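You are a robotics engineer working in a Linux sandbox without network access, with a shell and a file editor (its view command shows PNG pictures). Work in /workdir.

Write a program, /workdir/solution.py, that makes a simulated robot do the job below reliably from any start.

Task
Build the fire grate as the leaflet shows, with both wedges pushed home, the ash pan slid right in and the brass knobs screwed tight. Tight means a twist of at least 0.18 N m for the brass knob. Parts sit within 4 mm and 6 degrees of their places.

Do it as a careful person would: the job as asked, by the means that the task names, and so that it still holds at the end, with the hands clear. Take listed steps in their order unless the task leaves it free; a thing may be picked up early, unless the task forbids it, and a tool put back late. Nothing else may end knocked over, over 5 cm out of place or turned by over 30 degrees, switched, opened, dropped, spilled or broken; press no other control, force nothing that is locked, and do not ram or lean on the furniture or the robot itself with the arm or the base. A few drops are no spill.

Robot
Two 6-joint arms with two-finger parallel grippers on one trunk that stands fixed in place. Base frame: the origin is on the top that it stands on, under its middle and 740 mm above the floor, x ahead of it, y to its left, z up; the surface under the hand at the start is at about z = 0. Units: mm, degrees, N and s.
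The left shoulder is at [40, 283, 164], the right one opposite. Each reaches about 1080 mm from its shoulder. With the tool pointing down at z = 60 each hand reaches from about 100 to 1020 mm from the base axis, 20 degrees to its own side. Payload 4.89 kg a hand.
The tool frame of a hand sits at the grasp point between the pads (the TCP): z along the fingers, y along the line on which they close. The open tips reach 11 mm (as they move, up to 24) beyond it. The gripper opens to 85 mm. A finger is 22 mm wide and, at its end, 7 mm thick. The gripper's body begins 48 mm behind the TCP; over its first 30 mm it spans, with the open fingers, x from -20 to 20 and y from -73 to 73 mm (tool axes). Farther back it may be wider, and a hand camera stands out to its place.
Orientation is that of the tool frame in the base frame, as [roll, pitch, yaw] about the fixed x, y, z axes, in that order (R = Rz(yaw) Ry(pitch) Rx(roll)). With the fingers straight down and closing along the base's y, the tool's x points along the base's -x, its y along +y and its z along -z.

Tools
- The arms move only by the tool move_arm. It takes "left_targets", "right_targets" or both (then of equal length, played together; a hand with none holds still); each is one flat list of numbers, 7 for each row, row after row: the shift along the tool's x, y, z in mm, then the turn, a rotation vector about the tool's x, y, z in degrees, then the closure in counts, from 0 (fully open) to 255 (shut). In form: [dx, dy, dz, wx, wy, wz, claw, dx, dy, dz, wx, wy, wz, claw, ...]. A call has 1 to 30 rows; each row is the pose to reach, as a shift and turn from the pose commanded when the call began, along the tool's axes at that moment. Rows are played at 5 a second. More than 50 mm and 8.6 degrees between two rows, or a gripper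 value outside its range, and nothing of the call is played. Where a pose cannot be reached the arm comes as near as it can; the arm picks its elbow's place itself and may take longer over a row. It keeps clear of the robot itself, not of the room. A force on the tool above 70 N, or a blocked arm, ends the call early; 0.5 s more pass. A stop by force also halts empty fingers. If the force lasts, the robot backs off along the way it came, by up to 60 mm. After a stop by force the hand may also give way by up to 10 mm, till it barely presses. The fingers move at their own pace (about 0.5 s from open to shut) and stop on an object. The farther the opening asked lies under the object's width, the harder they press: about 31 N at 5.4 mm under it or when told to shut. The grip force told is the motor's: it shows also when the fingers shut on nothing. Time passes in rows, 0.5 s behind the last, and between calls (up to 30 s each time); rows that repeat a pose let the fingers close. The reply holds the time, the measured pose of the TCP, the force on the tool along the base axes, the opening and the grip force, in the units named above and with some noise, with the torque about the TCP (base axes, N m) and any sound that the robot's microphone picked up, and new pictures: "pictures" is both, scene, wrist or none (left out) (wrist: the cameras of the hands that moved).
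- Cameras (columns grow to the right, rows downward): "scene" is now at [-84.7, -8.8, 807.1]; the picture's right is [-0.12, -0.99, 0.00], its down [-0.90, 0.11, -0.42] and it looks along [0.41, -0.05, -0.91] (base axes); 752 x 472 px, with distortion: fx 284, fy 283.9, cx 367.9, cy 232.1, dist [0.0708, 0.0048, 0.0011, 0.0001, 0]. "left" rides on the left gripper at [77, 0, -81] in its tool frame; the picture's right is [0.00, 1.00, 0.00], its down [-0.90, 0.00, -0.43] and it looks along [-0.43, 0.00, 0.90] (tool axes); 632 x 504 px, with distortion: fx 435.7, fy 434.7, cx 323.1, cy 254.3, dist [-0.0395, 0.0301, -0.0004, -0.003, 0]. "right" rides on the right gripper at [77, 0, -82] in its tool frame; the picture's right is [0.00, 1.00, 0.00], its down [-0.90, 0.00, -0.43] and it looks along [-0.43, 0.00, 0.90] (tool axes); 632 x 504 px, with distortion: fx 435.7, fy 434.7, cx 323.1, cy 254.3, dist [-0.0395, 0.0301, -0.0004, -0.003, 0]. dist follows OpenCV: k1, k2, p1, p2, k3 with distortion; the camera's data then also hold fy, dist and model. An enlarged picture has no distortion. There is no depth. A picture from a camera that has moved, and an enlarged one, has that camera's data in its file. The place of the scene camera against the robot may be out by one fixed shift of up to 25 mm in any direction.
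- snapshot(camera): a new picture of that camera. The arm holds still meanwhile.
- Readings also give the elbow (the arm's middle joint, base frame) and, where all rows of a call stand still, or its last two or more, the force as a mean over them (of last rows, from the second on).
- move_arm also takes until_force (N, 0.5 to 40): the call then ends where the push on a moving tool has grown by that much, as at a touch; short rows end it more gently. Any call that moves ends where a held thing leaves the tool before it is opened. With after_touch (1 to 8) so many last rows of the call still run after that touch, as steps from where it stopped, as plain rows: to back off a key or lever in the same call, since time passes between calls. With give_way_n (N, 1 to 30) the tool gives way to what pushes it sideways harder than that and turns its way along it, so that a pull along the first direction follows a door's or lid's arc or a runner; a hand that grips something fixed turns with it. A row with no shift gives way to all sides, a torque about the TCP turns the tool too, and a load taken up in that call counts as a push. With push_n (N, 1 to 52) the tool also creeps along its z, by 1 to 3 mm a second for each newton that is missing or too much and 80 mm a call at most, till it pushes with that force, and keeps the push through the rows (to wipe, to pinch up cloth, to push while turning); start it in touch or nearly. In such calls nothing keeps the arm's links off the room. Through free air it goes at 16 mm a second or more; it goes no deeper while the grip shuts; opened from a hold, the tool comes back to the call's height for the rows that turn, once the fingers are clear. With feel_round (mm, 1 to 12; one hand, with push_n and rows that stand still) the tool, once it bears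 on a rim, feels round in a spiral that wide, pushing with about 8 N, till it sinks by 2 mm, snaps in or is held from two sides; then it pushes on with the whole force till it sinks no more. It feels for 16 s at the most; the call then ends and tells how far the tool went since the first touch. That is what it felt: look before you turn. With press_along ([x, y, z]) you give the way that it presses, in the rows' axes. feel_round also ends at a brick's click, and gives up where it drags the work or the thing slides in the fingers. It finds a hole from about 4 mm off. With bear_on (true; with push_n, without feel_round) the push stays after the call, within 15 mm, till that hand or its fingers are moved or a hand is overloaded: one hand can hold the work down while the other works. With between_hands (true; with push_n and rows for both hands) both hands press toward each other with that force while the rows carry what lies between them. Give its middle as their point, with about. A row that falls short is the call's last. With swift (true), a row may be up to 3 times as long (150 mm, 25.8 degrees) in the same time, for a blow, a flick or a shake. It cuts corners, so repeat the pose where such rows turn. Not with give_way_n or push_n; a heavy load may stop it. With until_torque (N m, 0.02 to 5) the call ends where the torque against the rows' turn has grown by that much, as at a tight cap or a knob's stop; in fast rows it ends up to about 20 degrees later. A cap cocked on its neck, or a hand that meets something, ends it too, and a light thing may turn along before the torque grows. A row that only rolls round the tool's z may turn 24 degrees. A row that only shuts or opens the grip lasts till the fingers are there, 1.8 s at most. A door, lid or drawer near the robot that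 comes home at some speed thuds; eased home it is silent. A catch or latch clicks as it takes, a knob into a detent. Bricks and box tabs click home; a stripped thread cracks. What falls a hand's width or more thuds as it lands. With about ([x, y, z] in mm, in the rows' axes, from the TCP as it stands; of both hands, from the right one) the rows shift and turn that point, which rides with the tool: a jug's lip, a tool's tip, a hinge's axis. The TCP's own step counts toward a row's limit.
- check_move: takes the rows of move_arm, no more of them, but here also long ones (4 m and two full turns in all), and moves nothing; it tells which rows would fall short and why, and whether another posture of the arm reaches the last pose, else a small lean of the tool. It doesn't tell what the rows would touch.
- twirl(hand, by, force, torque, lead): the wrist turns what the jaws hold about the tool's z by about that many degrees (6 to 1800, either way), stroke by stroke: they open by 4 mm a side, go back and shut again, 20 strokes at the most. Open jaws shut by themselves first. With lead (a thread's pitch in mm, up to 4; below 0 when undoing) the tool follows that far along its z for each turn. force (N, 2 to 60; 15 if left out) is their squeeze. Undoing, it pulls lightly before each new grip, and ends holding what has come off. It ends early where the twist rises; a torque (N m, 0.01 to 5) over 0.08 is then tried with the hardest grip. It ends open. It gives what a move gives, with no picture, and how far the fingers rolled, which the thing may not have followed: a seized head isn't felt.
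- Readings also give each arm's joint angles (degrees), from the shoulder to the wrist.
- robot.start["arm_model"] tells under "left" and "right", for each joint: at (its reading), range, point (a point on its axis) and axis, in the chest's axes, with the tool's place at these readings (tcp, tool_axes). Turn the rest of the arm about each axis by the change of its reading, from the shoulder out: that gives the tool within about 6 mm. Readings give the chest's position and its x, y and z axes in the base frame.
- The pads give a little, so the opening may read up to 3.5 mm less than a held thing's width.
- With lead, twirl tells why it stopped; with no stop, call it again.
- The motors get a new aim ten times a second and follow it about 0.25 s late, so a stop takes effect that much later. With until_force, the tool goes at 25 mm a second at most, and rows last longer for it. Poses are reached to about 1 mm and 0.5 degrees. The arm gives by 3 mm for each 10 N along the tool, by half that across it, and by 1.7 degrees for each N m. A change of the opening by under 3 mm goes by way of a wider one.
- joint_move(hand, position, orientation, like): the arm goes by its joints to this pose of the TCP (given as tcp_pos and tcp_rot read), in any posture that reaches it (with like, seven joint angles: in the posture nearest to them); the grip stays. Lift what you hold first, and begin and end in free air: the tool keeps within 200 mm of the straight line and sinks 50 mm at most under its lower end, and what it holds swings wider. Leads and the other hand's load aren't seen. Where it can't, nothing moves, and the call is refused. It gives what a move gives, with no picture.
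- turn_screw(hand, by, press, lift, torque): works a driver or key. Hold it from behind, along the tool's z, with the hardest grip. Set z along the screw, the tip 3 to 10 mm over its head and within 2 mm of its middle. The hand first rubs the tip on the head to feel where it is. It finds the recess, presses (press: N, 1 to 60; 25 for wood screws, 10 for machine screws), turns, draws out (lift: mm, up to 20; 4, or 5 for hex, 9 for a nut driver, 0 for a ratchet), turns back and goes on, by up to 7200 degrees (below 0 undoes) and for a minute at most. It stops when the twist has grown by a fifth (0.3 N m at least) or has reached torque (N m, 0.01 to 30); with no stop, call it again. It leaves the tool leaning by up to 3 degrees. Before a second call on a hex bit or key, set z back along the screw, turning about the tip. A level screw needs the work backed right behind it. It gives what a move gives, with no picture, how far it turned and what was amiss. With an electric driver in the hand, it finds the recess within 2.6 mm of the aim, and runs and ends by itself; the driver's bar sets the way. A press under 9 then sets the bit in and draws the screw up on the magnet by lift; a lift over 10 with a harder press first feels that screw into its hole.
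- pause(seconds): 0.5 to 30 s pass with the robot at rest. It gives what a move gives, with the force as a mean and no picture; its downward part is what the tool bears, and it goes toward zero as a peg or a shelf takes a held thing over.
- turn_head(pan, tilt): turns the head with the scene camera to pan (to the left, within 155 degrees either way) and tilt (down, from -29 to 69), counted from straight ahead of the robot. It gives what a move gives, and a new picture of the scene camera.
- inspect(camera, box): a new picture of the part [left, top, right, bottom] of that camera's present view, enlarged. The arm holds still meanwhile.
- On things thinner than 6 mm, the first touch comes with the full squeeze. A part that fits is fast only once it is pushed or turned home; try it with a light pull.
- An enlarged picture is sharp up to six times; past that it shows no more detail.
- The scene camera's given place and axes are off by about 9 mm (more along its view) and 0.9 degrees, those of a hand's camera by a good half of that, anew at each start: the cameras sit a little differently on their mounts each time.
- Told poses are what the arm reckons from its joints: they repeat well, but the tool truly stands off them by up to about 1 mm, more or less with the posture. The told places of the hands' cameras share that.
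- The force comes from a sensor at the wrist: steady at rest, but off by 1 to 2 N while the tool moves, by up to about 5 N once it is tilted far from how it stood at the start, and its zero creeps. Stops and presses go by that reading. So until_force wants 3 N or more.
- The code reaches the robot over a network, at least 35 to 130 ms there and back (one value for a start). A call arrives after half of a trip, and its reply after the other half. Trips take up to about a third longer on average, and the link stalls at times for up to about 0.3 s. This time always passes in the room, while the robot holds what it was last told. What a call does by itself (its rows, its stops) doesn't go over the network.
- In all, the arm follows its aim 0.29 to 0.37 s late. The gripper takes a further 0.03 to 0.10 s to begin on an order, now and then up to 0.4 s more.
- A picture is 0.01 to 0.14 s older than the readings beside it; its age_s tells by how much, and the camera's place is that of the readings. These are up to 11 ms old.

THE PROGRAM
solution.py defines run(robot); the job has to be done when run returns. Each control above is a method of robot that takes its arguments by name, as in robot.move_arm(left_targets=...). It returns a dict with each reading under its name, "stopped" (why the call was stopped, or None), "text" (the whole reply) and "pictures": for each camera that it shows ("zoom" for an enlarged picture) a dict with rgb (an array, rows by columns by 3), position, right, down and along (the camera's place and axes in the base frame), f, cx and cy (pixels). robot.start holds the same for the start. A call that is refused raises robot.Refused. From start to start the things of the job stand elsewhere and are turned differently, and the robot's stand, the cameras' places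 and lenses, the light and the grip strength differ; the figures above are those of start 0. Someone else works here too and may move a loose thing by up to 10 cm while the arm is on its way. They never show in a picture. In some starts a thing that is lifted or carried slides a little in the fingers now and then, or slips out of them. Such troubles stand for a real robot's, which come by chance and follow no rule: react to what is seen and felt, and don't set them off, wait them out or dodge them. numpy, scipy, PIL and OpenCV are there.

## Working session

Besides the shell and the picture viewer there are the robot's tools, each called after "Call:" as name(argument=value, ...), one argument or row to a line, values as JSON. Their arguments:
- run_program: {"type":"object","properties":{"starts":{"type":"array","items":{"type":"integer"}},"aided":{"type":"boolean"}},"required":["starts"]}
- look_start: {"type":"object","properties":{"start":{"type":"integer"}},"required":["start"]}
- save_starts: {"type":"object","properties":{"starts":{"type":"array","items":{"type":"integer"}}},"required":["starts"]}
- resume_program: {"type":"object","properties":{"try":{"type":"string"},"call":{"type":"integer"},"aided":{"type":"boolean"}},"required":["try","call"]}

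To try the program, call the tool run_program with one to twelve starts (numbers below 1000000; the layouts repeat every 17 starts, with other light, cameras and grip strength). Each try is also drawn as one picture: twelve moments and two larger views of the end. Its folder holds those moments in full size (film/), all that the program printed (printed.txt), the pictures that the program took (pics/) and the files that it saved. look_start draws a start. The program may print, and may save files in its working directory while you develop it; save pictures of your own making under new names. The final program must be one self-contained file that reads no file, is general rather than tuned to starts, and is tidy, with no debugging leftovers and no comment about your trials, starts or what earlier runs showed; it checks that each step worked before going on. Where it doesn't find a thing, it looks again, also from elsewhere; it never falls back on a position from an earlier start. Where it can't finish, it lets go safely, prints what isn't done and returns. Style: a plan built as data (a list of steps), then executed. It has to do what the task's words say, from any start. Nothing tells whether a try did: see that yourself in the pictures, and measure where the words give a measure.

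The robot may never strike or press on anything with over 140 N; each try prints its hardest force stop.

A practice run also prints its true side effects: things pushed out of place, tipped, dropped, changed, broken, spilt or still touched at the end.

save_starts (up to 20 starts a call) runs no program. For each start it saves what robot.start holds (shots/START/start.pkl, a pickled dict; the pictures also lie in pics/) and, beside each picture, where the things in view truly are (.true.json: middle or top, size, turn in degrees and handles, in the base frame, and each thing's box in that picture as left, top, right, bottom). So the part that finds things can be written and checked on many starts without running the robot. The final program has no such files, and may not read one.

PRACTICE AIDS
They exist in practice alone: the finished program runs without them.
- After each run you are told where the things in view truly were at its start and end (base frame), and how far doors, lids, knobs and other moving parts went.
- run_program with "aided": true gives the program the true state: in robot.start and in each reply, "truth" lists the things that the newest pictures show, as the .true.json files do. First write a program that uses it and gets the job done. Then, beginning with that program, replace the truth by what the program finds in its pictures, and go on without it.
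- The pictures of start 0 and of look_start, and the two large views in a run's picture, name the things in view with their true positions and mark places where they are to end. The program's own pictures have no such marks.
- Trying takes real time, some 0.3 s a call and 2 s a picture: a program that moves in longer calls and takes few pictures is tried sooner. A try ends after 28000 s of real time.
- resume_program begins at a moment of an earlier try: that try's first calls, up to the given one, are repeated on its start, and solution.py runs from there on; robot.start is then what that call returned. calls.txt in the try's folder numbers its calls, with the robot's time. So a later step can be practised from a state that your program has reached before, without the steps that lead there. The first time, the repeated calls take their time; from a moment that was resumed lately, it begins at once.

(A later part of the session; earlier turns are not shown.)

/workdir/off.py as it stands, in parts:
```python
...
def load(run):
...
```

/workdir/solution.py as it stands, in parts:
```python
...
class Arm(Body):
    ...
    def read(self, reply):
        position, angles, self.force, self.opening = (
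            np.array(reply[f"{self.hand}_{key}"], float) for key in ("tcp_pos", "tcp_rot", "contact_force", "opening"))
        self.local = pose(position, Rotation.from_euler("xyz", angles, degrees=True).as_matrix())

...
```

View /workdir/v/a.png

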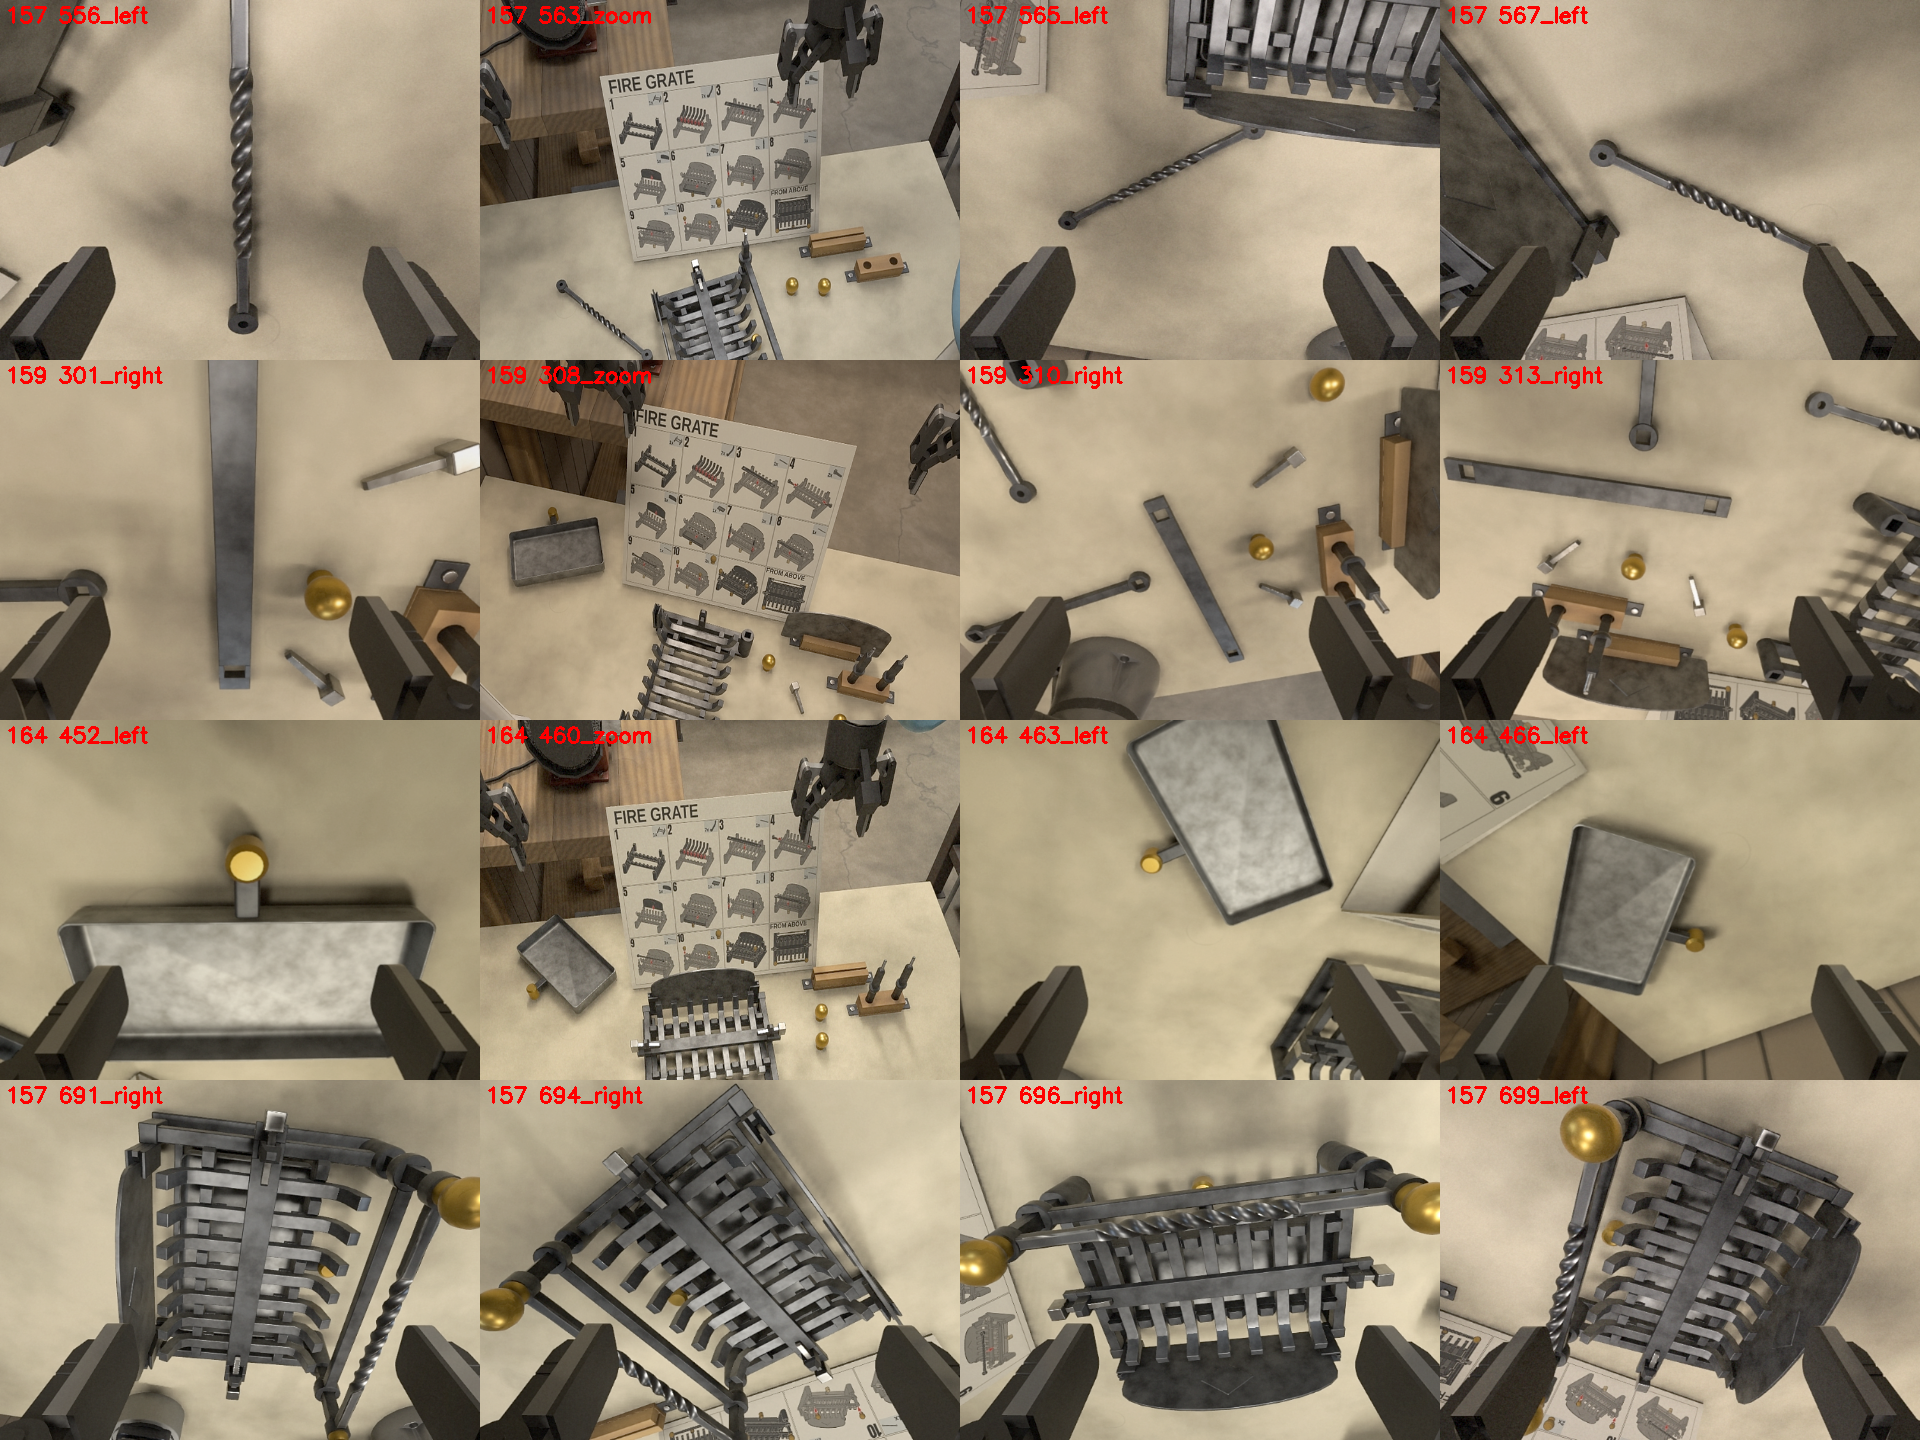

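```bash
cd /workdir && cat > t116.py <<'E'
import json,numpy as np
def P(run,n,u,v,z):
    d=json.load(open(f'runs/045_start{run}/pics/{n}.json')); u*=632/480; v*=504/360
    r=np.array(d['along'])+np.array(d['right'])*(u-d['cx'])/d['f']+np.array(d['down'])*(v-d['cy'])/d['f']; p=np.array(d['position'])
    return (p+r*(z-p[2])/r[2])[:2].round()
print('157 before',P(157,'556_left',243,323,12),P(157,'556_left',240,20,10),'after',P(157,'565_left',108,218,12),P(157,'565_left',292,131,12))
print('159 before',P(159,'301_right',234,313,8),P(159,'301_right',233,10,8),'knob',P(159,'301_right',328,238,20),'after',P(159,'313_right',22,110,8),P(159,'313_right',271,145,8),'knob',P(159,'313_right',193,207,20))
print('164 before',P(164,'452_left',247,145,27),'after',P(164,'463_left',190,143,27))
E
python3 t116.py; cmp solution.py old/solution_final5.py && cmp solution.py runs/045_start155/solution.py && echo identical; grep -nE "open\(|pickle|DBG|truth|start [0-9]|TODO" solution.py; grep -n "print(" solution.py; python3 - <<'E'
import ast,re,collections
s=open('/workdir/solution.py').read(); t=ast.parse(s)
names=[n.name for n in ast.walk(t) if isinstance(n,(ast.FunctionDef,ast.ClassDef))]+[x.id for n in t.body if isinstance(n,ast.Assign) for tt in n.targets for x in ast.walk(tt) if isinstance(x,ast.Name)]
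print('unused',[n for n in names if len(re.findall(r'\b'+n+r'\b',s))<2])
E
```

```text
157 before [468. 227.] [322.  80.] after [520. 244.] [349.  79.]
159 before [ 259. -322.] [ 237. -118.] knob [ 306. -237.] after [ 242. -434.] [ 216. -187.] knob [ 310. -250.]
164 before [489. 316.] after [564. 323.]
identical
650:def match_print(view, leaflet):
1349:        self.leaflet.local, _ = match_print(self.overview, self.leaflet)
1383:            place, likeness = match_print(view, self.leaflet) if view else (None, 0)
2333:        print(f"{step.name}: {gap(part.T, self.frame.T @ step.goal)[0]:.1f} mm from its place")
2355:            print("Trouble:", fault)
2403:    print("Not done: " + ", ".join(undone) if undone else "The grate is built.")
unused ['run']
```

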